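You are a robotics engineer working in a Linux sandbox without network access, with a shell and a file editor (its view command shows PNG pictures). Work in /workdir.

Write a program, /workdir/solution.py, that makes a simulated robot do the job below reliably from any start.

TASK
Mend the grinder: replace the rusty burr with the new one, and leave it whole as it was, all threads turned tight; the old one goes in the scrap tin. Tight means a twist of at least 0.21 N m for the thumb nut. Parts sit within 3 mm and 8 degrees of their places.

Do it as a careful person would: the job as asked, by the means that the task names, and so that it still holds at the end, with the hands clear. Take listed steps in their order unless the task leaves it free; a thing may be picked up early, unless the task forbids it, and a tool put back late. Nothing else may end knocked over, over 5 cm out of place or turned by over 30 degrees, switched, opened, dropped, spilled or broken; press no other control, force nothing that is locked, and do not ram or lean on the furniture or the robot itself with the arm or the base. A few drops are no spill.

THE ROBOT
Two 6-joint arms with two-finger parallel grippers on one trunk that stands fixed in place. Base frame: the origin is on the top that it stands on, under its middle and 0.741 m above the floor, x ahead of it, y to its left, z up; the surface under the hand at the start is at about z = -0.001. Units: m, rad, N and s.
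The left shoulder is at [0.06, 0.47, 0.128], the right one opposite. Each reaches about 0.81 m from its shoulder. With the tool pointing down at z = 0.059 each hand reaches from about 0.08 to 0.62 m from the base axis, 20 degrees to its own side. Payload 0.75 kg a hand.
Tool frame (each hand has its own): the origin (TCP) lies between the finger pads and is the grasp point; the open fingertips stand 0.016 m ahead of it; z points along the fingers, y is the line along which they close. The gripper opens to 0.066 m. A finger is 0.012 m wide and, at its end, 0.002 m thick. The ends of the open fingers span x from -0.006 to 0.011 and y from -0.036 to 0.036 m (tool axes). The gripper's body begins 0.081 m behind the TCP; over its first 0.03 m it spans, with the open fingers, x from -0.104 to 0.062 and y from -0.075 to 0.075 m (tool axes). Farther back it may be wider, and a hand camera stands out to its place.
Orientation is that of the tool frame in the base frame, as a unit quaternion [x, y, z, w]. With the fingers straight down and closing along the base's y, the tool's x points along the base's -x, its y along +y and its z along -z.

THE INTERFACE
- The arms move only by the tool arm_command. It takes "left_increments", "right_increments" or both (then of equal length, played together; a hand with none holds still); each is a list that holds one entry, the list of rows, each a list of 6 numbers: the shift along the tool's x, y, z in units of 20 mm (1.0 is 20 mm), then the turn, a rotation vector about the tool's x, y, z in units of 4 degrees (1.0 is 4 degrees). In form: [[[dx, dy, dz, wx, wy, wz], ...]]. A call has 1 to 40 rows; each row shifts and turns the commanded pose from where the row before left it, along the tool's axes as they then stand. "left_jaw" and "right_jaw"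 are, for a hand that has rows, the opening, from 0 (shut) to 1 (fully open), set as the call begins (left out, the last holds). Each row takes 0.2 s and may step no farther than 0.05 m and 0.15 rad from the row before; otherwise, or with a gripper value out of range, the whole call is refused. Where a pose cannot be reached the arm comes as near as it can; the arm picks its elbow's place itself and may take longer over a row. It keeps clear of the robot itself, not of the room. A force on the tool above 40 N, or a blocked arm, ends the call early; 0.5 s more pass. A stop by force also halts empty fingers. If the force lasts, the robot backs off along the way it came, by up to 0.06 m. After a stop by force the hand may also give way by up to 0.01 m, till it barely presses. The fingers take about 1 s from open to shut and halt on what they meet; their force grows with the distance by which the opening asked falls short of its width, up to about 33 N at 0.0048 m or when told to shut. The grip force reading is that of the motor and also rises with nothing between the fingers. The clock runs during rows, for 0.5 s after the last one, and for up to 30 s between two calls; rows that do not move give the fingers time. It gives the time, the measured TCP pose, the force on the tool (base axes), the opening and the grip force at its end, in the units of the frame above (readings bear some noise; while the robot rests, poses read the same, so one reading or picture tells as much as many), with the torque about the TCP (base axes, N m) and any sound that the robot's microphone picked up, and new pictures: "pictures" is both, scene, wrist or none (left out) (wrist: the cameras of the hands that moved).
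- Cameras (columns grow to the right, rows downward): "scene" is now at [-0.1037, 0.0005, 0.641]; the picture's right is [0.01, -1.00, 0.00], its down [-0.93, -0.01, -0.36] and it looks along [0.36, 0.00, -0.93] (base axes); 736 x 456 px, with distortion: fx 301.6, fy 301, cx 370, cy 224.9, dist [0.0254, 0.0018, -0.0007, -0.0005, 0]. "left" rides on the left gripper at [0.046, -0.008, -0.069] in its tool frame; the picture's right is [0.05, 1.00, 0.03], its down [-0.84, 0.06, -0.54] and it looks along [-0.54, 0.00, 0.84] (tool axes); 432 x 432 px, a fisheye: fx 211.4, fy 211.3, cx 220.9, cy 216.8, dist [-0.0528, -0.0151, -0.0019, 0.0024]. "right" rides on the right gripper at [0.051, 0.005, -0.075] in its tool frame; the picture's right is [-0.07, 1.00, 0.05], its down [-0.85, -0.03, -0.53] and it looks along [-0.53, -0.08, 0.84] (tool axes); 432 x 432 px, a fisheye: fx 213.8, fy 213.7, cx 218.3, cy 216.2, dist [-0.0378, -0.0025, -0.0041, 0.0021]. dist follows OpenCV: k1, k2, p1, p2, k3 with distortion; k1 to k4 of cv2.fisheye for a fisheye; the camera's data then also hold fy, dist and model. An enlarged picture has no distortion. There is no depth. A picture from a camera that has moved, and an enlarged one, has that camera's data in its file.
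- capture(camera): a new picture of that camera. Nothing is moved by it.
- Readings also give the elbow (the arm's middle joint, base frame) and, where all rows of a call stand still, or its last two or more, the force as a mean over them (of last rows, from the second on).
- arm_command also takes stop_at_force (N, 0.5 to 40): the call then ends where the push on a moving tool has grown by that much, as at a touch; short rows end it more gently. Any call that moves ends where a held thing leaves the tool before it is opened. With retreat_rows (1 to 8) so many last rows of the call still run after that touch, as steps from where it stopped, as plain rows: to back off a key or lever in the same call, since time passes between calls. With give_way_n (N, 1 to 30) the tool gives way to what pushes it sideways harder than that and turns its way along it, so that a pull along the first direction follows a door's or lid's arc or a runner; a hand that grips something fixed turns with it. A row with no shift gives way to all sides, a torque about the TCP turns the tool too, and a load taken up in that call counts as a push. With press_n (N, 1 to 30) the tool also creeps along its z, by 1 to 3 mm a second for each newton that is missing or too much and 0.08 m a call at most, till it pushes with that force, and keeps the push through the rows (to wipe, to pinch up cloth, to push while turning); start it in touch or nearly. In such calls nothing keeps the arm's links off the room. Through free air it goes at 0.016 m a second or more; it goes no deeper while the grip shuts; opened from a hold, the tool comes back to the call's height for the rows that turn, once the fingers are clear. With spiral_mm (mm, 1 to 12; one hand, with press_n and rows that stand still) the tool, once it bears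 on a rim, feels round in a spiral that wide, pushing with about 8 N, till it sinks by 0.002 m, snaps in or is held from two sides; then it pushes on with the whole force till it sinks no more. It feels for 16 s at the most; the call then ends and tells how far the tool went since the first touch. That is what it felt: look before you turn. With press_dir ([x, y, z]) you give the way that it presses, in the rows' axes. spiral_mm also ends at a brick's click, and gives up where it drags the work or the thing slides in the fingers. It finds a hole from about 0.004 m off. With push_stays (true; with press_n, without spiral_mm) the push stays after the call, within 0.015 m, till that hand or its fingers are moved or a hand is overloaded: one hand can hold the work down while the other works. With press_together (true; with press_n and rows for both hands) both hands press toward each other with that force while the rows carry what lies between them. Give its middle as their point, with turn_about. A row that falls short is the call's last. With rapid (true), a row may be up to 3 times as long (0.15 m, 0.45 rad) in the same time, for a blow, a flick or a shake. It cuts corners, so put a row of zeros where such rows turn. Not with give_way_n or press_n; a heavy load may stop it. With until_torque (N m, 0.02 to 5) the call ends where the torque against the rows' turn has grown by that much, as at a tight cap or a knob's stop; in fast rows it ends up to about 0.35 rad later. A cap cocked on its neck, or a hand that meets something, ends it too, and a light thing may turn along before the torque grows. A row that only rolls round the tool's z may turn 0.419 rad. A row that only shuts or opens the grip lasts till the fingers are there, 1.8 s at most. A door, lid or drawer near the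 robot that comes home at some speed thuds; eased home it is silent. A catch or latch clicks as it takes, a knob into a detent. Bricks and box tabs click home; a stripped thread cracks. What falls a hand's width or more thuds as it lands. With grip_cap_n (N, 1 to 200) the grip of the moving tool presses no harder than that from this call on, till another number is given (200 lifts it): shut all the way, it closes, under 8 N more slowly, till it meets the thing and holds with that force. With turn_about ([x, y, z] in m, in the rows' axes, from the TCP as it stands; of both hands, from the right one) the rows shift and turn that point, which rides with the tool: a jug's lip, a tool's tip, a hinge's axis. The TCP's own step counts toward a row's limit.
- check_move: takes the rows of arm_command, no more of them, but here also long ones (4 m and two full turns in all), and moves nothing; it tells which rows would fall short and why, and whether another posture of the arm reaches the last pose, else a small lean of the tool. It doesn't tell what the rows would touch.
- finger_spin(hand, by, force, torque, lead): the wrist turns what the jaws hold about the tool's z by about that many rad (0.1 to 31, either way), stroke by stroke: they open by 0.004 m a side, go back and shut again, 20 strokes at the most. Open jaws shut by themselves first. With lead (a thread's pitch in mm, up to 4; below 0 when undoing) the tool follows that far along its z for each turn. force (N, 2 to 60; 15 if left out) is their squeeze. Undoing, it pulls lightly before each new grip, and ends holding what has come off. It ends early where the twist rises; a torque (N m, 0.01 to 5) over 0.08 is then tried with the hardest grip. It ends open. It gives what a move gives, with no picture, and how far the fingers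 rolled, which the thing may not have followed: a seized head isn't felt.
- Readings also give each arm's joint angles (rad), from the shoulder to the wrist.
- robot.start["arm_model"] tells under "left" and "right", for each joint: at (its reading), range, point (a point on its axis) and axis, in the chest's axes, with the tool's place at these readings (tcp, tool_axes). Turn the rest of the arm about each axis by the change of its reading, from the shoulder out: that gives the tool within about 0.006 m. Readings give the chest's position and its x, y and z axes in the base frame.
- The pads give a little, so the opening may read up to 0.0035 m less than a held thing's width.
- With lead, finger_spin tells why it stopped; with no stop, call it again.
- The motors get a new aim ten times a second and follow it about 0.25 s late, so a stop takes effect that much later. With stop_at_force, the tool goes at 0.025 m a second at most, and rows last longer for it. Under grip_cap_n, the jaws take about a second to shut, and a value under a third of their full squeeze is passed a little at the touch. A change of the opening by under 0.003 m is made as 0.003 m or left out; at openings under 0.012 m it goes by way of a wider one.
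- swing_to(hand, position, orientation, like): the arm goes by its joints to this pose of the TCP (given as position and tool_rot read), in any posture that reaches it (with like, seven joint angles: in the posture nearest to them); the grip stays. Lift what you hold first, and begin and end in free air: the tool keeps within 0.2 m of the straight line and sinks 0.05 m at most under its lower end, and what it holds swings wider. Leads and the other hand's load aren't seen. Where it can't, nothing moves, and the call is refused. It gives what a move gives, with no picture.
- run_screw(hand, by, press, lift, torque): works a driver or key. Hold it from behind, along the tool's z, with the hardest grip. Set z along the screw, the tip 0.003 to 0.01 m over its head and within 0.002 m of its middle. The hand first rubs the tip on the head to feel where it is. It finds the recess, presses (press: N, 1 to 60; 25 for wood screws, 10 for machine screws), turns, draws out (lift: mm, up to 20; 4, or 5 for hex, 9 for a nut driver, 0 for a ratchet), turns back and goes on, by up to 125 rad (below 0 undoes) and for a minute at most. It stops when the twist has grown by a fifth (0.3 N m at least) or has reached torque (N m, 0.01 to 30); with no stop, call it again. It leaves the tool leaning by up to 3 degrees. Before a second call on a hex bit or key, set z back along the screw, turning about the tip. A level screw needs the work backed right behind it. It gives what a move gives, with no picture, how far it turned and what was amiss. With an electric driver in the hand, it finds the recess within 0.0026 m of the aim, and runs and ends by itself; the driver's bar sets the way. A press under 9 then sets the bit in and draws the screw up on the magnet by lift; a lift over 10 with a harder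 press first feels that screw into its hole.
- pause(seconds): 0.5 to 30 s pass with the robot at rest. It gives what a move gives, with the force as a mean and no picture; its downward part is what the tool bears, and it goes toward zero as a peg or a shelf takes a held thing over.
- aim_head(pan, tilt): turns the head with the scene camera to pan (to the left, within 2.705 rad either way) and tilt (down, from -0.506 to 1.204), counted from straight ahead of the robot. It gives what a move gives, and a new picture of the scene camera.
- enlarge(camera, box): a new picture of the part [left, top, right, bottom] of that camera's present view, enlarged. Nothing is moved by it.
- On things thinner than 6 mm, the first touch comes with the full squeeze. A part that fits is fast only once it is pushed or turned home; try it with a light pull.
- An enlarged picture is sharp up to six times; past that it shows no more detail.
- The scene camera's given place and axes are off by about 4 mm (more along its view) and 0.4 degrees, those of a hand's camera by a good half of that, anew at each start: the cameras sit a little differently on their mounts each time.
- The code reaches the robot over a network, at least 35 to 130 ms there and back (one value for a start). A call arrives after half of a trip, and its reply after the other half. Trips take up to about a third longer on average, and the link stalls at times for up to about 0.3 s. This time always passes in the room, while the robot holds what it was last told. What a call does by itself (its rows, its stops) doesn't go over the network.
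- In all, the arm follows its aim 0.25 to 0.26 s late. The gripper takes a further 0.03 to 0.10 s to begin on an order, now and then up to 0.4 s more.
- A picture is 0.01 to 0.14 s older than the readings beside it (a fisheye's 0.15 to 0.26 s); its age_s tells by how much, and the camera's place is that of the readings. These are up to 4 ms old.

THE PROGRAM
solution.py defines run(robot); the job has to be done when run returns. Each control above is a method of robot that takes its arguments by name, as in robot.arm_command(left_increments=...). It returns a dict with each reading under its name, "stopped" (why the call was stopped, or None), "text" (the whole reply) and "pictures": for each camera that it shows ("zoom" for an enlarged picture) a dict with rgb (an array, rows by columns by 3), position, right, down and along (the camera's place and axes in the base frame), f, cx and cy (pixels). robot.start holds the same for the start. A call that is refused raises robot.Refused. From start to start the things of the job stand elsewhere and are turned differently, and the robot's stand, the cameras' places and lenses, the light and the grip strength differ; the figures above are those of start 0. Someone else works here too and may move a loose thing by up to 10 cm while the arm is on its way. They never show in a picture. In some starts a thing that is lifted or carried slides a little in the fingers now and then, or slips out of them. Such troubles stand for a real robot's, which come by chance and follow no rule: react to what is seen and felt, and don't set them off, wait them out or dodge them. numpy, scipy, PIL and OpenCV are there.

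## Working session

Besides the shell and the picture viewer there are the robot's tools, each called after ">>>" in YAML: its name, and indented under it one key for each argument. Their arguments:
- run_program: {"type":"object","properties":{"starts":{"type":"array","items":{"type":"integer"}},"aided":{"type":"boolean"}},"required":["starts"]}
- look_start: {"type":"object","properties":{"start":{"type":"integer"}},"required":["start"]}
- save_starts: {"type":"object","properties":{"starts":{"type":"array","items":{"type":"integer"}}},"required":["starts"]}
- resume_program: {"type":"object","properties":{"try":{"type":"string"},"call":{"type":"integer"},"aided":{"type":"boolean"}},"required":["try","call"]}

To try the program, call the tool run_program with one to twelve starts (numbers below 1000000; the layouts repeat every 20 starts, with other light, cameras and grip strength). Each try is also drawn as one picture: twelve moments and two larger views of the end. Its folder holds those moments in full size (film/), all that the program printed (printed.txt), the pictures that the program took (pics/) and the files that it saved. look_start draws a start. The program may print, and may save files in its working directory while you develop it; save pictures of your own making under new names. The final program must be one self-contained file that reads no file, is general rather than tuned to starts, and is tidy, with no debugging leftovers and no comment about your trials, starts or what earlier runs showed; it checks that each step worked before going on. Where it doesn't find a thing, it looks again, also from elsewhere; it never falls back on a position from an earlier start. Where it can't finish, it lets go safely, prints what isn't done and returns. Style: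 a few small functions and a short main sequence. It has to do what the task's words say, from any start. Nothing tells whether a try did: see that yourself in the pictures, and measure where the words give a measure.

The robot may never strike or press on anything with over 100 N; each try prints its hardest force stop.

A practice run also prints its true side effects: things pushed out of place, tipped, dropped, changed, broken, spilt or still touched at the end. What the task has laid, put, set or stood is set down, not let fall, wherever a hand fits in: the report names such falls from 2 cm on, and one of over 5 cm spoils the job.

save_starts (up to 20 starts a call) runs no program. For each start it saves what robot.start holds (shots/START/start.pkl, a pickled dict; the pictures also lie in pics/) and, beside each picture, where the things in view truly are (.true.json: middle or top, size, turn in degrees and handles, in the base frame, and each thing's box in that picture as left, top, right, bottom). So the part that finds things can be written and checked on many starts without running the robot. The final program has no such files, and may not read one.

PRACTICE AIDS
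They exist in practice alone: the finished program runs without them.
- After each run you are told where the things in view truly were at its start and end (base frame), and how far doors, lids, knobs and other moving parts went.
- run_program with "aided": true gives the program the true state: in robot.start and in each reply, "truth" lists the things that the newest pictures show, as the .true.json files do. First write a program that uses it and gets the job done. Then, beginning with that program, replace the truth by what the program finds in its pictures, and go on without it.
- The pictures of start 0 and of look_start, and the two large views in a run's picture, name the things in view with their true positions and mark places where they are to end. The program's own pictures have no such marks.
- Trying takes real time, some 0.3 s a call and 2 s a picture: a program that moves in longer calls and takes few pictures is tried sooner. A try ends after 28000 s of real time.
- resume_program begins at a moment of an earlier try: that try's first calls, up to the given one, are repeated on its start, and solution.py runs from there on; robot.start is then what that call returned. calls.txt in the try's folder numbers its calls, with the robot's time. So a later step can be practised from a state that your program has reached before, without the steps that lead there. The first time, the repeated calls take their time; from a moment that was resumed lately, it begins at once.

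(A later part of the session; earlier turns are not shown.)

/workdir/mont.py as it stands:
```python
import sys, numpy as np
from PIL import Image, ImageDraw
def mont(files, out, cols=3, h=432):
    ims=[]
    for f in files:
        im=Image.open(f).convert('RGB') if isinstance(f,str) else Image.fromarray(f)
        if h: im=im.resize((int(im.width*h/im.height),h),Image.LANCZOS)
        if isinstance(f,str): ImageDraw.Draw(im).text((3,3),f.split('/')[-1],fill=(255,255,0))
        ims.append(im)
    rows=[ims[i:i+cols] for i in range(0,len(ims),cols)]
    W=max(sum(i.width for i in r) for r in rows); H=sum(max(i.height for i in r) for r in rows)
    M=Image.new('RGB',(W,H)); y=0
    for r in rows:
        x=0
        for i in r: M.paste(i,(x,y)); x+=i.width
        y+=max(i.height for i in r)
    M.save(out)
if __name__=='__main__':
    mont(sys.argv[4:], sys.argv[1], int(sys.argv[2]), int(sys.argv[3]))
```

```bash
cd /workdir/dev; cat p2.py p3.py
```

```text
# ---------------------------------------------------------------- the grinder's parts, each standing on z = 0

BASE = [Lathe([(0, 0), (57.6, 0), (57.6, 7.3), (42, 8), (34.1, 29), (35.6, 60), (39.7, 66), (39.7, 74.3), (35.85, 75),
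               (35.85, 83), (28.8, 83), (28.8, 75), (0, 75)], (1, 2, 7, 9, 10), (3, 4, 6, 8)),
        *(Lathe([(0, 7), (3.6, 7), (3.6, 12.2), (0, 12.2)], (2,), at=(x, y, 0)) for x in (35.4, -35.4) for y in (35.4, -35.4)),
        Lathe([(0, 0), (10.5, 0), (10.5, 35), (0, 35)], (2,), (1,), at=(0, -30, 52.5), turn=(112, 0, 0)),
        box((-4.25, -4.25, 75), (4.25, 4.25, 164), [(0, 1, 2, 3, 0), (0, 4), (1, 5), (2, 6), (3, 7)]),
        Lathe([(0, 164), (3.8, 164), (3.8, 175.3), (3.05, 176.8), (0, 176.8)], (3,), (1,))]
HOPPER = [Lathe([(22.3, 0), (26.7, 0), (26.7, 32), (45.85, 67.9), (42.3, 67.9), (22.3, 32)], (1, 3, 4, 5), (1, 2)),
          Lathe([(6.9, 54), (12.5, 54), (12.5, 78), (6.9, 78)], (2, 3), (1,)),
          *(box((x, -4.9, 62), (x + 30, 4.9, 67.3), [(0, 1), (2, 3)]) for x in (12, -42))]
CRANK = [Lathe([(5, 0), (14, 0), (14, 12), (5, 12)], (1, 2), (1,)), square(4.8, 12),
         box((13, -7.1, 1.2), (77, 7.1, 5.7), [(0, 1), (2, 3), (4, 5), (6, 7)]),
         Lathe([(0, 6), (6.5, 6), (6.5, 16), (10.8, 20.5), (10.8, 33), (8, 36), (0, 36)], (3, 4), (3,), at=(69.9, 0, 0))]
NUT = [Lathe([(4.25, 0), (9.8, 0), (9.8, 5.5), (14.68, 5.5), (14.68, 17), (4.25, 17)], (1, 3, 4, 5), (1,), lobes=1.07)]
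BURR = [Lathe([(5, 0), (18.9, 0), (18.9, 4.5), (11, 25.6), (10.5, 25.6), (10.5, 44), (5, 44)], (1, 4, 5), (1, 2, 4)),
        square(4.84, 44)]
TIN_RIM = [(-58, -50), (58, -50), (65, -43), (65, 43), (58, 50), (-58, 50), (-65, 43), (-65, -43)]
TIN = [Hull([(x, y, z) for z in (0, 28) for x, y in TIN_RIM], [(i, i + 1) for i in range(0, 16, 2)])]

STUD_TIP, SHOULDER, THREAD_START, PITCH = 176.8 * MM, 164 * MM, 171.5 * MM, 1.25 * MM
FINGER = [(9.5, 0.1, 16.8), (-0.6, -0.1, 16), (16.3, 17.8, -20), (-13.9, 3.6, -20),
          (23, 35.5, -57), (-27, 7.2, -56), (23, 7.2, -57), (-27, 35.5, -57)]


def fingers(width):
    """The two fingers in the tool's frame."""
    return [Hull((FINGER + width / 2 / MM * Y) * (1, side, 1), [(2, 0, 1, 3)]) for side in (1, -1)]


class Thing:
    """Something on the table. It looks the same after a turn by `period` degrees; `pose` is where it was last seen."""

    def __init__(self, name, shape, period):
        self.name, self.shape, self.period, self.pose = name, shape, period * DEG, None
        self.points = all_edges(shape, X)[0]
        self.middle = (self.points.min(0) + self.points.max(0)) / 2
        self.radius = norm(self.points - self.middle, axis=1).max()

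    def turns(self, stride):
        return np.linspace(0, self.period, int(np.ceil(self.period / DEG / stride)), endpoint=False)


class Part(Thing):
    """A part that goes on the shaft, at the height `seat` with this `play` (mm, degrees); its hole begins `mouth` over
    its foot. It is pinched at the height `grip`, where it is `width` wide, with the hand turned against it by one of
    `twists` and leaning by up to `lean` degrees."""

    def __init__(self, name, shape, period, seat, play, grip, width, twists, lean, mouth=0):
        super().__init__(name, shape, period)
        self.seat, self.mouth, self.grip, self.width = np.array([seat, mouth, grip, width]) * MM
        self.play, self.twists, self.leans = spread(*play), np.array(twists) * DEG, np.arange(0, lean + 1, 10) * DEG

    def grasp(self, twist, lean):
        return pose(self.grip * Z, twist * Z) @ pose(turn=-lean * Y)


# ---------------------------------------------------------------- cameras and hands

PINCH = pose((3.5 * MM, 0, 10 * MM), (np.pi + 0.0167) * Y)  # a hand's frame in the tool's: amid the pads, z to the wrist
WRIST = 0.21 * Z
UPPER_ARM, FOREARM = 0.306, 0.3
ROW_UNITS = np.repeat([20 * MM, 4 * DEG], 3)
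HAND_BOXES = MM * np.array([[(-14, -35, -6), (14, 35, 20)], [(-28, -66, 20), (28, 66, 85)],
                            [(-70, -25, 65), (-30, 25, 85)], [(-70, -75, 85), (105, 75, 200)]])


class Camera:
    def __init__(self, robot, name, picture):
        self.robot, self.name, self.lens = robot, name, View(picture)

    def rest(self):
        """Brings the camera's pose up to date and gives what always hides its view."""
        return []

    def glance(self, blinds=()):
        blinds = [*blinds, *self.rest()]
        return View(self.robot.capture(camera=self.name)['pictures'][self.name], self.lens.pose, blinds)

    def look(self, point, radius, blinds=()):
        """An enlarged picture of what lies within `radius` of a point."""
        blinds, lens = [*blinds, *self.rest()], self.lens
        half = np.clip(lens.f[0] * radius / norm(lens.pose[:3, 3] - point), 25, 130)
        middle = np.clip(lens.project(point), half, lens.size - half)
        reply = self.robot.enlarge(camera=self.name, box=[int(v) for v in (*(middle - half), *(middle + half))])
        return View(reply['pictures']['zoom'], lens.pose, blinds)


class Hand(Camera):
    """An arm with its gripper and camera. `pose` is the reading put right by `shift` and `turn`, which pictures give;
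    `grasp` is the hand's pose in the frame of the part that it holds."""

    def __init__(self, robot, name):
        super().__init__(robot, name, robot.start['pictures'][name])
        self.shoulder = np.array([0.06, 0.47 if name == 'left' else -0.47, 0.128])
        self.shift, self.turn, self.held, self.grasp = np.zeros(3), np.eye(4), None, None
        self.note(robot.start)
        self.mount = inv(self.pose) @ self.lens.pose

    @property
    def pose(self):
        return pose(self.reading[:3, 3] + self.shift) @ self.turn @ pose(-self.reading[:3, 3]) @ self.reading

    def as_read(self, T):
        return pose(T[:3, 3] - self.shift) @ self.turn.T @ pose(-T[:3, 3]) @ T

    def correct(self, T):
        """Takes T for the hand's true pose."""
        self.shift, self.turn[:3, :3] = T[:3, 3] - self.reading[:3, 3], T[:3, :3] @ self.reading[:3, :3].T

    def note(self, reply):
        position, quaternion, self.force, self.torque, self.width = (
            reply[f'{self.name}_{key}'] for key in ('position', 'tool_rot', 'ft_force', 'ft_torque', 'grip_width'))
        self.reading, self.stopped = pose(position, Rotation.from_quat(quaternion).as_rotvec()) @ PINCH, reply.get('stopped')
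        if self.held:
            part = self.held
            part.pose = self.pose @ inv(self.grasp)
            if self.width < part.width - 6 * MM or 'left the tool' in (self.stopped or ''):
                self.held = part.pose = None
                raise Trouble(f'the {part.name} slipped out of the fingers')

    def rest(self):
        self.note(self.robot.pause(seconds=0.5))
        self.lens.pose = self.pose @ self.mount
        return [(fingers(self.width), self.pose @ inv(PINCH))]

    def calibrate(self):
        """Finds from the fingers' outline how the camera truly sits."""
        view, tool = self.look(self.pose[:3, 3], 0.055), self.pose @ inv(PINCH)
        view.blinds = []
        (seen,), (share,) = fit(view, [fingers(self.width)], [tool], shared(view.pose, spread((2, 2, 4), 0.25), [tool]))
        if share > 0.6:
            self.mount = inv(seen @ PINCH) @ view.pose

    def bearing(self, T):
        """The way from the shoulder to the wrist."""
        x, y, _ = apply(T, WRIST) - self.shoulder
        return np.arctan2(y, x)

    def strain(self, T):
        """How awkward a pose is for the arm; infinite where it is out of reach."""
        T = self.as_read(T)
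        arm = apply(T, WRIST) - self.shoulder
        length, out, roll = norm(arm), norm(arm[:2]), abs(wrap(heading(T) - self.bearing(T)))
        if not (0.2 < length < 0.596 and out > 0.13 and roll < 2.9):
            return np.inf
        slope = np.arctan2(arm[2], out) - np.arccos((length ** 2 + FOREARM ** 2 - UPPER_ARM ** 2) / (2 * length * FOREARM))
        bend = np.arccos(-T[:3, 2] @ np.r_[np.cos(slope) * arm[:2] / out, np.sin(slope)])
        return 0.15 * roll + 10 * max(length - 0.56, 0) if 0.4 < bend < 2.14 else np.inf

    def play(self, rows, **options):
        for i in range(0, len(rows), 40):
            self.note(self.robot.arm_command(**{f'{self.name}_increments': [np.array(rows[i:i + 40]).tolist()]}, **options))
            if self.stopped:
                return False
        return True

    def move(self, goal, pace=1.0, **options):
        """Moves straight by what is missing to the goal, turning the way the wrist allows; false if it was stopped."""
        start = self.pose
        headings = [self.bearing(T) + wrap(heading(T) - self.bearing(T)) for T in (start, goal)]
        shift, turn = (goal - start)[:3, 3], headings[1] - headings[0]
        tip = unstep(inv(pose(turn=turn * Z) @ start) @ goal)[3:]
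        count = int(max(norm(shift) / 0.02, (abs(turn) + norm(tip)) / 0.14) / pace) + 1
        path = [self.as_read(pose(start[:3, 3] + t * shift, t * turn * Z) @ pose(-start[:3, 3]) @ start @ pose(turn=t * tip))
                @ inv(PINCH) for t in np.linspace(0, 1, count + 1)]
        return self.play([unstep(inv(a) @ b) / ROW_UNITS for a, b in zip(path, path[1:])], **options)

    def travel(self, goal, height):
        """Goes to the goal by way of that height."""
        for T in (self.pose, goal):
            over = raised(T, max(height - T[2, 3], 0))
            if norm(over - self.pose) > 0.01 and not self.move(over):
                raise Trouble(f'the {self.name} arm was stopped on its way')
        if goal[2, 3] < height - 0.01 and not self.move(goal, 0.5):
            raise Trouble(f'the {self.name} arm was stopped on its way down')

    def park(self):
        self.travel(pose(self.shoulder * (0, 1, 0) + (0.27, 0, 0.31)), 0.24)

    def aimed(self, goal):
        """The goal, tipped a little so that the wrist can stay where it is: the big joints stick, the wrist's don't."""
        pivot = (goal @ inv(self.grasp) if self.held else goal)[:3, 3]
        slack = (apply(self.pose, WRIST) - apply(goal, WRIST)) * (1, 1, 0)
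        tip = np.cross(Z, unit(slack) * min(norm(slack), 5 * MM)) / (apply(goal, WRIST) - pivot)[2]
        return pose(pivot, tip) @ pose(-pivot) @ goal

    def settle(self, goal):
        """Creeps up to a goal nearby."""
        for _ in range(8):
            coarse = norm(apply(self.pose, WRIST)[:2] - apply(goal, WRIST)[:2]) > 3 * MM
            target = goal if coarse else self.aimed(goal)
            miss = np.abs(target - self.pose)[:3, 3]
            if not coarse and norm(miss[:2]) < 0.7 * MM and miss[2] < 1.5 * MM and norm(target - self.pose) < 0.02:
                return
            self.move(target, 0.5)

    def lower(self, goal, touch=0.0):
        """Comes straight down to the goal, feeling for contact on the last `touch` metres; false if it is held up."""
        unloaded = np.inf
        for _ in range(60):
            left = self.pose[2, 3] - goal[2, 3]
            if left < 0.7 * MM:
                return True
            if left > touch or unloaded == np.inf:
                unloaded = self.force[2]
            elif self.force[2] > unloaded + 7:
                return False
            if left > touch + 15 * MM:
                if not self.move(raised(goal, max(left - 25 * MM, touch + 12 * MM)), 0.5, stop_at_force=28):
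                    return False
            elif not self.move(self.aimed(raised(goal, max(left - (3 if left > touch + 4 * MM else 2) * MM, 0)))):
                return False
        return False

    def lift(self, height):
        """Pulls straight up; false if it is held back."""
        start = self.pose
        return all(self.move(raised(start, h), 0.5, stop_at_force=28)
                   for h in np.linspace(0, height, int(height / (25 * MM)) + 2)[1:])

    def open(self, width=46 * MM):
        self.held = None
        self.play([np.zeros(6)], **{f'{self.name}_jaw': min(width / (66 * MM), 1)})

    def close(self, part):
        self.play([np.zeros(6)], **{f'{self.name}_jaw': 0})
        if abs(self.width - part.width) > 3.5 * MM:
            self.open()
            raise Trouble(f'the fingers missed the {part.name}')
        self.held, self.grasp = part, inv(part.pose) @ self.pose

    def see_held(self):
        """Measures how the part sits in the fingers."""
        part = self.held
        view = self.look(apply(part.pose, (0, 0, part.middle[2])), min(part.radius + 10 * MM, 55 * MM))
        (seen,), (share,) = fit(view, [part.shape], [part.pose], shared(self.pose, spread((3, 1, 3), (2, 6, 6)), [part.pose]))
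        if share > 0.55:
            part.pose, self.grasp = seen, inv(seen) @ self.pose
        return share > 0.55
```

```bash
cd /workdir/dev; cat p4.py log.py dv.py mk.sh
```

```text
# ---------------------------------------------------------------- finding things

class Bench:
    """The robot and all that is known about the table. `stack` holds the parts on the shaft, lowest first."""

    def __init__(self, robot):
        self.robot, self.left, self.right = robot, Hand(robot, 'left'), Hand(robot, 'right')
        self.scene = Camera(robot, 'scene', robot.aim_head(pan=-0.05, tilt=1.1)['pictures']['scene'])
        self.base, self.tin = Thing('grinder', BASE, 360), Thing('scrap tin', TIN, 180)
        self.old, self.new = (Part(name, BURR, 90, 75, (0.3, (0.5, 0.5, 4)), 35, 20, range(0, 360, 15), 40)
                              for name in ('rusty burr', 'new burr'))
        self.hopper = Part('hopper', HOPPER, 180, 75, (0.5, (0.5, 0.5, 6)), 68, 24.5, (-25, 0, 25, 155, 180, 205), 40, 54)
        self.crank = Part('crank', CRANK, 360, 154, ((0.4, 0.4, 1), (1.5, 5, 4)), 8.5, 27, (160, 180, 200), 20)
        self.nut = Part('thumb nut', NUT, 45, 166, ((0.3, 0.3, 1.5), (1, 1, 15)), 10.5, 29, np.arange(22.5, 360, 45), 20)
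        self.stack = [self.old, self.hopper, self.crank, self.nut]
        self.parts = [self.new, *self.stack]

    @property
    def table(self):
        return 0 if self.base.pose is None else self.base.pose[2, 3]

    def blinds(self, *but):
        return [(thing.shape, thing.pose) for thing in (self.base, *self.parts) if thing.pose is not None and thing not in but]

    def on_shaft(self, height, turn=0):
        return self.base.pose @ pose(height * Z, turn * Z)


def sweep(view, shape, turns, table):
    """The places on the table where the picture fits a shape best, best first."""
    offsets = np.mgrid[-10:11, -10:11].reshape(2, -1).T * 3 * MM
    found = []
    for x, y in np.mgrid[-0.1:0.57:0.06, -0.54:0.43:0.06].reshape(2, -1).T:
        for turn in turns if view.shows(view.project(np.array([x, y, table]))) else ():
            T = pose((x, y, table), turn * Z)
            points, tangents = view.outline(shape, T)
            if len(points) > 30:
                pixels, normals, slopes = view.edge_terms(points, tangents, T)
                pixels = pixels + np.einsum('nij,mj->mni', slopes[..., :2], offsets)
                score = (view.edge_support(pixels, normals, 2) - view.edge_support(pixels, normals[:, ::-1] * (1, -1), 2)).mean(1)
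                found.append((score.max(), T @ pose((*offsets[score.argmax()], 0))))
    places = []
    for _, T in sorted(found, key=lambda place: -place[0]):
        if all(norm((T - other)[:3, 3]) > 0.04 for other in places):
            places.append(T)
    return places


def is_rusty(view, burr):
    red, green, _ = np.median(view.sample(view.tones - 25, view.project(apply(burr, BURR[0].outline[1:5, 1:] * Z))[None])[0], 0)
    return red > 1.4 * green


def sight(bench, camera, thing, guess, doubt, turns=(0,)):
    """Looks for a loose thing within `doubt` mm of a guess; if it is there, notes its pose."""
    view = camera.look(apply(guess, thing.middle), thing.radius + (5 + 2 * doubt) * MM, bench.blinds(thing))
    guesses = [guess @ pose(turn=turn * Z) for turn in turns]
    prior = spread((doubt, doubt, min(doubt, 6)), (1, 1, 12))
    (seen,), (share,) = max((fit(view, [thing.shape], [T], prior) for T in guesses), key=lambda result: result[1][0])
    if share < 0.62 or thing.shape is BURR and is_rusty(view, seen) != (thing is bench.old):
        return False
    thing.pose = pose(apply(seen, thing.middle), heading(seen) * Z) @ pose(-thing.middle)
    return True


def cameras(bench):
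    """The head's camera, then those of the hands from places over the table."""
    yield bench.scene
    for hand, x, y in ((bench.right, 0.3, -0.2), (bench.left, 0.3, 0.2), (bench.right, 0.16, -0.2), (bench.left, 0.16, 0.2)):
        hand.travel(pose((x, y, 0.29), hand.bearing(pose((x, y, 0))) * Z) @ pose(turn=-0.3 * Y), 0.25)
        yield hand
        hand.park()


def find(bench, thing):
    """Searches the table for a loose thing."""
    for camera in cameras(bench):
        view = camera.glance()
        for guess in sweep(view, thing.shape, thing.turns(15) if thing.period > 2 else (0,), bench.table)[:4]:
            if sight(bench, camera, thing, guess, 6, thing.turns(30)):
                return
    raise Trouble(f'the {thing.name} is nowhere to be seen')


def fit_grinder(bench, view, base, frame, doubt):
    """Fits the base, whose pose is uncertain about `frame`, together with the parts on it."""
    places = [inv(bench.base.pose) @ part.pose for part in bench.stack]
    guesses = [base] + [base @ pose((P[2, 3] if part is bench.nut else part.seat) * Z, heading(P) * Z)
                        for part, P in zip(bench.stack, places)]
    prior = shared(frame, doubt, guesses) + block_diag(spread(0.01, 0.01), *(part.play for part in bench.stack))
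    return fit(view, [thing.shape for thing in (bench.base, *bench.stack)], guesses, prior)


def find_grinder(bench):
    """Finds the grinder, and with it the table's height."""
    bench.base.pose = np.eye(4)
    for part in bench.stack:
        part.pose = pose(part.seat * Z)
    body = [BASE[0], *(Lathe(solid.outline / MM, solid.rings, solid.limbs, at=(0, 0, 75)) for solid in HOPPER[:2])]
    for camera in cameras(bench):
        for guess in sweep(camera.glance(), body, (0,), 0)[:4]:
            view = camera.look(apply(guess, 0.1 * Z), 0.12)
            (guess,), (share,) = fit(view, [body], [guess], spread(8, (0.5, 0.5, 1)))
            if share > 0.6:
                guesses = [pose(guess[:3, 3], turn * Z) for turn in bench.base.turns(24)]
                poses, shares = max((fit_grinder(bench, view, T, T, spread(2, (0.5, 0.5, 10))) for T in guesses),
                                    key=lambda result: result[1].sum())
                bench.base.pose = pose(poses[0][:3, 3], heading(poses[0]) * Z)
                for part, T in zip(bench.stack, poses[1:]):
                    part.pose = bench.base.pose @ inv(poses[0]) @ T
                return
    raise Trouble('the grinder is nowhere to be seen')


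def locate(bench, hand, doubt):
    """Measures where the hand is against the grinder, and how the parts sit on it; gives the share seen of the topmost."""
    view = hand.look(apply(bench.base.pose, 0.125 * Z), 0.07 + doubt * MM, bench.blinds(bench.base, *bench.stack))
    poses, shares = fit_grinder(bench, view, bench.base.pose, hand.pose, spread(doubt, 0.35 * doubt))
    if shares[:3].max() < 0.6:
        raise Trouble(f'the {hand.name} hand does not see the grinder')
    fix = bench.base.pose @ inv(poses[0])
    hand.correct(fix @ hand.pose)
    for part, T in zip(bench.stack, poses[1:]):
        part.pose = fix @ T
    return shares[-1]


def free_spot(bench, part):
    """A place on the bare table, well away from all else and in easy reach of the right hand."""
    view = bench.scene.glance()
    cells = np.moveaxis(np.mgrid[-0.2:0.6:0.004, -0.7:0.2:0.004, bench.table:1], 0, -1)[:, :, 0]
    pixels = view.project(cells)
    tones = np.log(view.sample(view.tones, pixels))
    contrast = cv2.morphologyEx(tones, cv2.MORPH_GRADIENT, np.ones((3, 3))).max(2)
    bare = view.shows(pixels) & (contrast < 0.1)
    bare &= np.abs(tones - np.median(tones[bare], 0)).max(2) < 0.4
    room = cv2.distanceTransform(np.uint8(bare), cv2.DIST_L2, 5) * 0.004
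    for thing in (bench.base, bench.tin, *bench.parts):
        if thing.pose is not None:
            room = np.minimum(room, norm((cells - apply(thing.pose, thing.middle))[..., :2], axis=2) - thing.radius)
    reach = norm((cells - bench.right.shoulder)[..., :2], axis=2)
    score = np.minimum(room - part.radius, 0.065) - 0.1 * norm(cells - bench.base.pose[:3, 3], axis=2)
    score[(reach < 0.25) | (reach > 0.48) | (room < part.radius + 0.01)] = -np.inf
    if score.max() == -np.inf:
        raise Trouble(f'there is no room to put the {part.name} down')
    return cells.reshape(-1, 3)[score.argmax()]


# ---------------------------------------------------------------- choosing grasps

def carrying_height(bench, part):
    """The height of the pinch at which a part clears the grinder."""
    return bench.table + STUD_TIP + 15 * MM + part.grip


def awkwardness(bench, hand, part, T):
    """How hard it is to bring the hand straight down to the pose T without touching anything but that part."""
    ring = np.exp(1j * np.linspace(0, 2 * np.pi, 12, endpoint=False))[:, None].view(float) @ (X, Y)
    points = [t * bench.scene.lens.pose[:3, 3] + ring * (0.05 if t < 0.07 else 0.03) for t in np.arange(0, 0.8, 0.03)]
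    over_shaft = norm((T - bench.base.pose)[:2, 3]) < 0.03
    for thing in (bench.base, *bench.parts):
        if thing is not part and thing.pose is not None and not (over_shaft and thing in (bench.base, *bench.stack)):
            points.append(apply(thing.pose, thing.points))
    way = [raised(T, h) for h in np.linspace(0, carrying_height(bench, part) - T[2, 3], 4)]
    strain = max(map(hand.strain, way))
    if strain == np.inf:
        return strain
    p = np.vstack([apply(inv(W), np.vstack(points)) for W in way])[:, None]
    gap = norm(np.maximum(np.maximum(HAND_BOXES[:, 0] - p, p - HAND_BOXES[:, 1]), 0), axis=2).min()
    return strain + 40 * max(0.03 - gap, 0) + (5 if gap < 6 * MM else 0)


def choose_place(bench, hand, part, grasp, places):
    """The place that is easiest with this grasp, and how awkward it is."""
    costs = [awkwardness(bench, hand, part, place @ grasp) for place in places]
    return places[np.argmin(costs)], min(costs)


def choose_grasp(bench, hand, part, places):
    """The grasp that suits both where the part is and one of the places that it is to go to."""
    grasps = [(lean, part.grasp(twist, lean)) for twist in part.twists for lean in part.leans]
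    best, least = None, 5
    for cost, grasp in sorted(((lean + awkwardness(bench, hand, part, upright(part) @ grasp), grasp) for lean, grasp in grasps),
                              key=lambda option: option[0]):
        if cost < least - 0.1:
            cost += choose_place(bench, hand, part, grasp, places)[1]
            best, least = (grasp, cost) if cost < least else (best, least)
    if best is None:
        raise Trouble(f'the {hand.name} hand cannot get at the {part.name}')
    return best


def upright(part):
    return pose(apply(part.pose, part.grip * Z), heading(part.pose) * Z) @ pose(-part.grip * Z)


def any_way_round(part, spot):
    return [pose(spot, turn * Z) @ pose(-part.middle * (1, 1, 0)) for turn in np.arange(0, 360, 20) * DEG]


# ---------------------------------------------------------------- taking and putting

def face_grinder(bench, hand):
    """Brings the hand to where it sees the whole grinder, and finds out where it truly is."""
    facing = pose(bench.base.pose[:3, 3], hand.bearing(bench.base.pose) * Z)
    views = [facing @ pose((-0.03 - 0.1 * lean, 0, 0.245 - 0.05 * lean), -lean * Y) for lean in (0.1, 0.3, 0.5, 0.7)]
    hand.travel(min(views, key=hand.strain), bench.table + 0.23)
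    locate(bench, hand, 9)


def take_off(bench, hand, part, places):
    """Draws the topmost part off the shaft."""
    face_grinder(bench, hand)
    grasp, height = choose_grasp(bench, hand, part, places), carrying_height(bench, part)
    hand.open()
    hand.travel(raised(upright(part) @ grasp, bench.table + 0.2 - upright(part)[2, 3] - part.grip), bench.table + 0.205)
    locate(bench, hand, 3)
    if not hand.lower(upright(part) @ grasp):
        raise Trouble(f'something is in the way to the {part.name}')
    hand.close(part)
    if not hand.lift(height - hand.pose[2, 3]):
        raise Trouble(f'the {part.name} does not come off')
    bench.stack.remove(part)


def pick_up(bench, hand, part, places):
    """Takes a part from the table."""
    if part.pose is None or not sight(bench, bench.scene, part, part.pose, 6):
        find(bench, part)
    hand.open()
    for height, doubt in ((0.09, 10), (0.03, 4)):
        grasp = choose_grasp(bench, hand, part, places) if doubt > 5 else grasp
        if doubt > 5:
            hand.travel(raised(part.pose @ grasp, height), bench.table + 0.21)
        else:
            hand.move(raised(part.pose @ grasp, height), 0.5)
        if not sight(bench, hand, part, part.pose, doubt):
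            part.pose = None
            raise Trouble(f'the {part.name} is no longer where it was')
    if not hand.lower(part.pose @ grasp):
        raise Trouble(f'something is in the way to the {part.name}')
    hand.close(part)
    hand.lift(0.02)


def set_down(bench, hand, part, places):
    """Stands the held part on one of the places, and looks whether it stays there."""
    hand.see_held()
    place = choose_place(bench, hand, part, hand.grasp, places)[0]
    hand.travel(raised(place @ hand.grasp, 0.035), carrying_height(bench, part))
    hand.see_held()
    hand.lower(raised(place @ hand.grasp, -0.015), 0.03)
    hand.open()
    hand.move(raised(hand.pose, 0.05), 0.5)
    if not sight(bench, hand, part, part.pose, 4):
        part.pose = None
        raise Trouble(f'the {part.name} did not stay where it was put')


def put_on(bench, hand, part, places):
    """Lowers the held part over the shaft down to its seat."""
    hand.see_held()
    seat = choose_place(bench, hand, part, hand.grasp, places)[0]
    over = raised(seat, bench.table + STUD_TIP + 14 * MM - seat[2, 3])
    aside = [pose(side * (part.width + 5 * MM) * (over @ hand.grasp)[:3, 1]) @ over @ hand.grasp for side in (1, -1)]
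    hand.travel(min(aside, key=hand.strain), carrying_height(bench, part))
    locate(bench, hand, 3)
    hand.move(over @ hand.grasp, 0.5)
    hand.see_held()
    hand.settle(over @ hand.grasp)
    through = max(bench.table + SHOULDER - part.mouth - 4 * MM - seat[2, 3], 2 * MM)
    entry = bench.table + STUD_TIP - part.mouth - seat[2, 3]
    if not hand.lower(raised(seat, through) @ hand.grasp, entry - through + 2 * MM):
        raise Trouble(f'the {part.name} catches on the shaft')
    hand.lower(raised(seat, -4 * MM) @ hand.grasp, 7 * MM)
    if part.pose[2, 3] > seat[2, 3] + 3 * MM:
        raise Trouble(f'the {part.name} does not go down to its seat')
    hand.open()
    bench.stack.append(part)
    hand.move(raised(hand.pose, bench.table + 0.205 - hand.pose[2, 3]), 0.5)
    if locate(bench, hand, 2) < 0.55:
        raise Trouble(f'the {part.name} does not sit right')


def bring(bench, hand, part, places, put):
    (take_off if part in bench.stack else pick_up)(bench, hand, part, places)
    put(bench, hand, part, places)
    hand.park()


# ---------------------------------------------------------------- the nut

def choose_stroke(bench, hand):
    """The hand's lean, and its headings at the two ends of the longest stroke round the shaft that the arm allows."""
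    nut, ahead = bench.nut, hand.bearing(bench.base.pose) - heading(bench.base.pose)
    for arc, lean in np.radians([(315, 0), (135, 12), (90, 12), (90, 22)]):
        turns = ahead + np.linspace(-arc, arc, 9) / 2
        if all(hand.strain(bench.on_shaft(THREAD_START + 3 * MM) @ nut.grasp(turn, lean)) < np.inf for turn in turns):
            return lean, turns[[0, -1]]
    raise Trouble('the thumb nut is out of reach')


def nut_height(bench):
    return bench.nut.pose[2, 3] - bench.table


def grip_nut(bench, hand, lean, first, last):
    """Takes the nut by the flats next to the heading `first`; gives the turn that is left until `last`."""
    nut = bench.nut
    hand.move(bench.on_shaft(nut_height(bench)) @ nut.grasp(first, lean))
    if locate(bench, hand, 2) < 0.55:
        raise Trouble('the thumb nut is not on the stud')
    near = first + np.sign(last - first) * 17 * DEG
    turn = near + wrap(heading(inv(bench.base.pose) @ nut.pose) + nut.twists[0] - near, nut.period)
    hand.settle(bench.on_shaft(nut_height(bench)) @ nut.grasp(turn, lean))
    hand.close(nut)
    return last - turn


def turn_nut(bench, hand, turn, rise, pace=1.0, **options):
    axis = bench.base.pose[:3, 3]
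    return hand.move(pose(axis + rise * Z, turn * Z) @ pose(-axis) @ hand.pose, pace, **options)


def come_down_to_nut(bench, hand):
    face_grinder(bench, hand)
    lean, ends = choose_stroke(bench, hand)
    hand.open()
    grasp = bench.nut.grasp(ends.mean(), lean)
    hand.travel(bench.on_shaft(nut_height(bench) + 20 * MM) @ grasp, bench.table + 0.205)
    locate(bench, hand, 3)
    hand.lower(bench.on_shaft(nut_height(bench)) @ grasp)
    return lean, ends


def unscrew(bench):
    """Turns the nut until it rides on the start of its thread, and then some more."""
    hand, spare = bench.right, 0
    lean, (first, last) = come_down_to_nut(bench, hand)
    for _ in range(45):
        turn = grip_nut(bench, hand, lean, first, last)
        short = THREAD_START - nut_height(bench)
        rise = np.clip(short, 0, PITCH * turn / (2 * np.pi))
        turn_nut(bench, hand, turn, rise)
        hand.open()
        spare += turn if short < 0.7 * MM else 0
        if spare > 1.5 * np.pi:
            return hand.move(bench.on_shaft(nut_height(bench) + 20 * MM) @ bench.nut.grasp((first + last) / 2, lean))
    raise Trouble('the thumb nut does not come loose')


def survey(bench):
    for hand in (bench.left, bench.right):
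        hand.park()
        hand.calibrate()
    find_grinder(bench)
    find(bench, bench.tin)


def run(robot):
    bench = Bench(robot)
    survey(bench)
    unscrew(bench)
    bench.right.park()
    twist = heading(inv(bench.base.pose) @ bench.hopper.pose)
    for part in (bench.nut, bench.crank, bench.hopper):
        bring(bench, bench.right, part, any_way_round(part, free_spot(bench, part)), set_down)
    bring(bench, bench.left, bench.old, any_way_round(bench.old, bench.tin.pose[:3, 3] + 4 * MM * Z), set_down)
    for part in (bench.new, bench.hopper, bench.crank, bench.nut):
        height = THREAD_START if part is bench.nut else part.seat
        bring(bench, bench.right, part, [bench.on_shaft(height, turn) for turn in np.arange(0, 6.2, part.period)], put_on)


# ---------------------------------------------------------------- development log
import sys, time, pickle, os, traceback
from PIL import Image
np.set_printoptions(precision=3, suppress=True, linewidth=200)
_LOG = open('dev.log', 'w'); _N = [0]; _CALL = [0]; _FITS = []
def _say(*a): print(*a, file=_LOG, flush=True)
def _fmt(T):
    v = unstep(T); R = T[:3, :3]; h = heading(T); t = unstep(pose(turn=-h * Z) @ T)[3:]
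    return f'({v[0]*1e3:.1f},{v[1]*1e3:.1f},{v[2]*1e3:.1f}|h{h/DEG:.1f} t{t[0]/DEG:.1f},{t[1]/DEG:.1f})'
def _who(depth=2):
    names = []; f = sys._getframe(depth)
    while f and f.f_code.co_name != 'run':
        if not f.f_code.co_name.startswith(('<', '_')): names.append(f.f_code.co_name)
        f = f.f_back
    return '<'.join(names[:3])
_NAMES = {id(BASE): 'base', id(HOPPER): 'hopper', id(CRANK): 'crank', id(NUT): 'nut', id(BURR): 'burr', id(TIN): 'tin'}
_fit = fit
def fit(view, shapes, guesses, prior):
    poses, shares = _fit(view, shapes, guesses, prior); _N[0] += 1
    names = [_NAMES.get(id(s), '?') for s in shapes]
    _say(f'  FIT{_N[0]} c{view.call} {_who()}', *(f'{n} {q:.2f} {_fmt(inv(g) @ T)}' for n, q, g, T in zip(names, shares, guesses, poses)))
    _FITS.append(dict(n=_N[0], call=view.call, camera=view.pose, names=names, guesses=guesses, poses=poses, prior=prior, shares=shares, who=_who(),
                      blinds=[(_NAMES.get(id(s)) or float(s[0].corners[0, 1] * 2), T) for s, T in view.blinds]))
    return poses, shares
_vinit = View.__init__
def _vi(self, *a, **k): _vinit(self, *a, **k); self.call = _CALL[0]
View.__init__ = _vi
_note = Hand.note
def _nt(self, reply):
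    try: _note(self, reply)
    finally:
        rel = _fmt(inv(_B[0].base.pose) @ (self.held.pose if self.held else self.pose)) if _B and _B[0].base.pose is not None else ''
        _say(f'c{_CALL[0]} t{reply["t"]:.0f} {self.name[0]} {_who()} {_fmt(self.pose)} {"P" if self.held else "H"}{rel} F{np.round(self.force).astype(int)} M{self.torque[2]:.2f} w{self.width*1e3:.1f}', (reply.get('stopped') or '')[:70], *(v for k, v in reply.items() if 'sound' in k or 'heard' in k))
Hand.note = _nt
_B = []
_binit = Bench.__init__
def _bi(self, robot): _binit(self, robot); _B.append(self)
Bench.__init__ = _bi
class _Spy:
    def __init__(self, robot): self._r = robot
    def __getattr__(self, name):
        value = getattr(self._r, name)
        if name in ('start', 'Refused'): return value
        def call(**k):
            _CALL[0] += 1; r = value(**k)
            if r.get('truth'): _say('  TRUE', *(f"{t['name'][:6]}{np.round(np.array(t['centre'])*1e3).astype(int)}y{t['yaw']:.0f}t{t['tilt']}" for t in r['truth'] if 'centre' in t and t['name'] != 'leaflet'))
            return r
        return call
_Trouble = Trouble.__init__
def _ti(self, *a): _Trouble(self, *a); _say('TROUBLE', f'c{_CALL[0]}', *a); print(f'[c{_CALL[0]}]', *a)
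Trouble.__init__ = _ti
_run = run
def run(robot):
    t0 = time.time()
    try: _run(_Spy(robot))
    except Trouble: pass
    except Exception: print(traceback.format_exc()[-1200:])
    finally: pickle.dump(_FITS, open('fits.pkl', 'wb')); print(f'real {time.time()-t0:.0f}s cpu {time.process_time():.0f}s')
import json, sys, glob, pickle, time
sys.path.insert(0,'/workdir'); sys.path.insert(0,'/workdir/dev')
for _f in ('p1','p2','p3','p4'):
    try: exec(open(f'/workdir/dev/{_f}.py').read())
    except FileNotFoundError: pass
from PIL import Image
from mont import mont
np.set_printoptions(precision=4, suppress=True, linewidth=160)
def load(path):
    path=path.replace('.png','')
    d=json.load(open(path+'.json')); d['rgb']=np.array(Image.open(path+'.png').convert('RGB')); return d
def pic(run,n,start='*'):
    return load(glob.glob(f'/workdir/runs/{run:03d}_start{start}/pics/{n:03d}_*.png')[0])
def draw(view, shapes, poses, k=2, gamma=0.7):
    im=cv2.resize(np.uint8(255*(view.rgb/255.)**gamma),None,fx=k,fy=k,interpolation=cv2.INTER_CUBIC)
    px,nr,_=joint_terms(view,outlines(view,shapes,poses),poses)
    if len(px):
        off,w=view.edge_offsets(px,nr,2)
        for p,o,ww in zip(px,off,w):
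            q=(p+0.5)*k-0.5
            cv2.circle(im,(int(round(q[0]*16)),int(round(q[1]*16))),20,(0,255,255) if abs(o)<1.5 and ww>0.2 else (255,0,255),-1,cv2.LINE_AA,4)
    return im
def fmt(T):
    v=unstep(T); return f'{np.round(v[:3]*1000,1)}mm{np.round(np.degrees(v[3:]),1)}'
def start(n): return pickle.load(open(f'/workdir/shots/{n}/start.pkl','rb'))
def truth(n):
    T={}
    for c in ('right','left','scene'):
        for t in json.load(open(f'/workdir/shots/{n}/pics/000_{c}.true.json'))['things']:
            if 'centre' in t: T[t['name']]=t
            elif t['name'] not in T: T[t['name']]=dict(t,centre=t['top'])
    return T
def reading(r,side): return pose(r[side+'_position'],Rotation.from_quat(r[side+'_tool_rot']).as_rotvec())
#!/bin/bash
cd /workdir/dev; cat "$@" > ../solution.py
```

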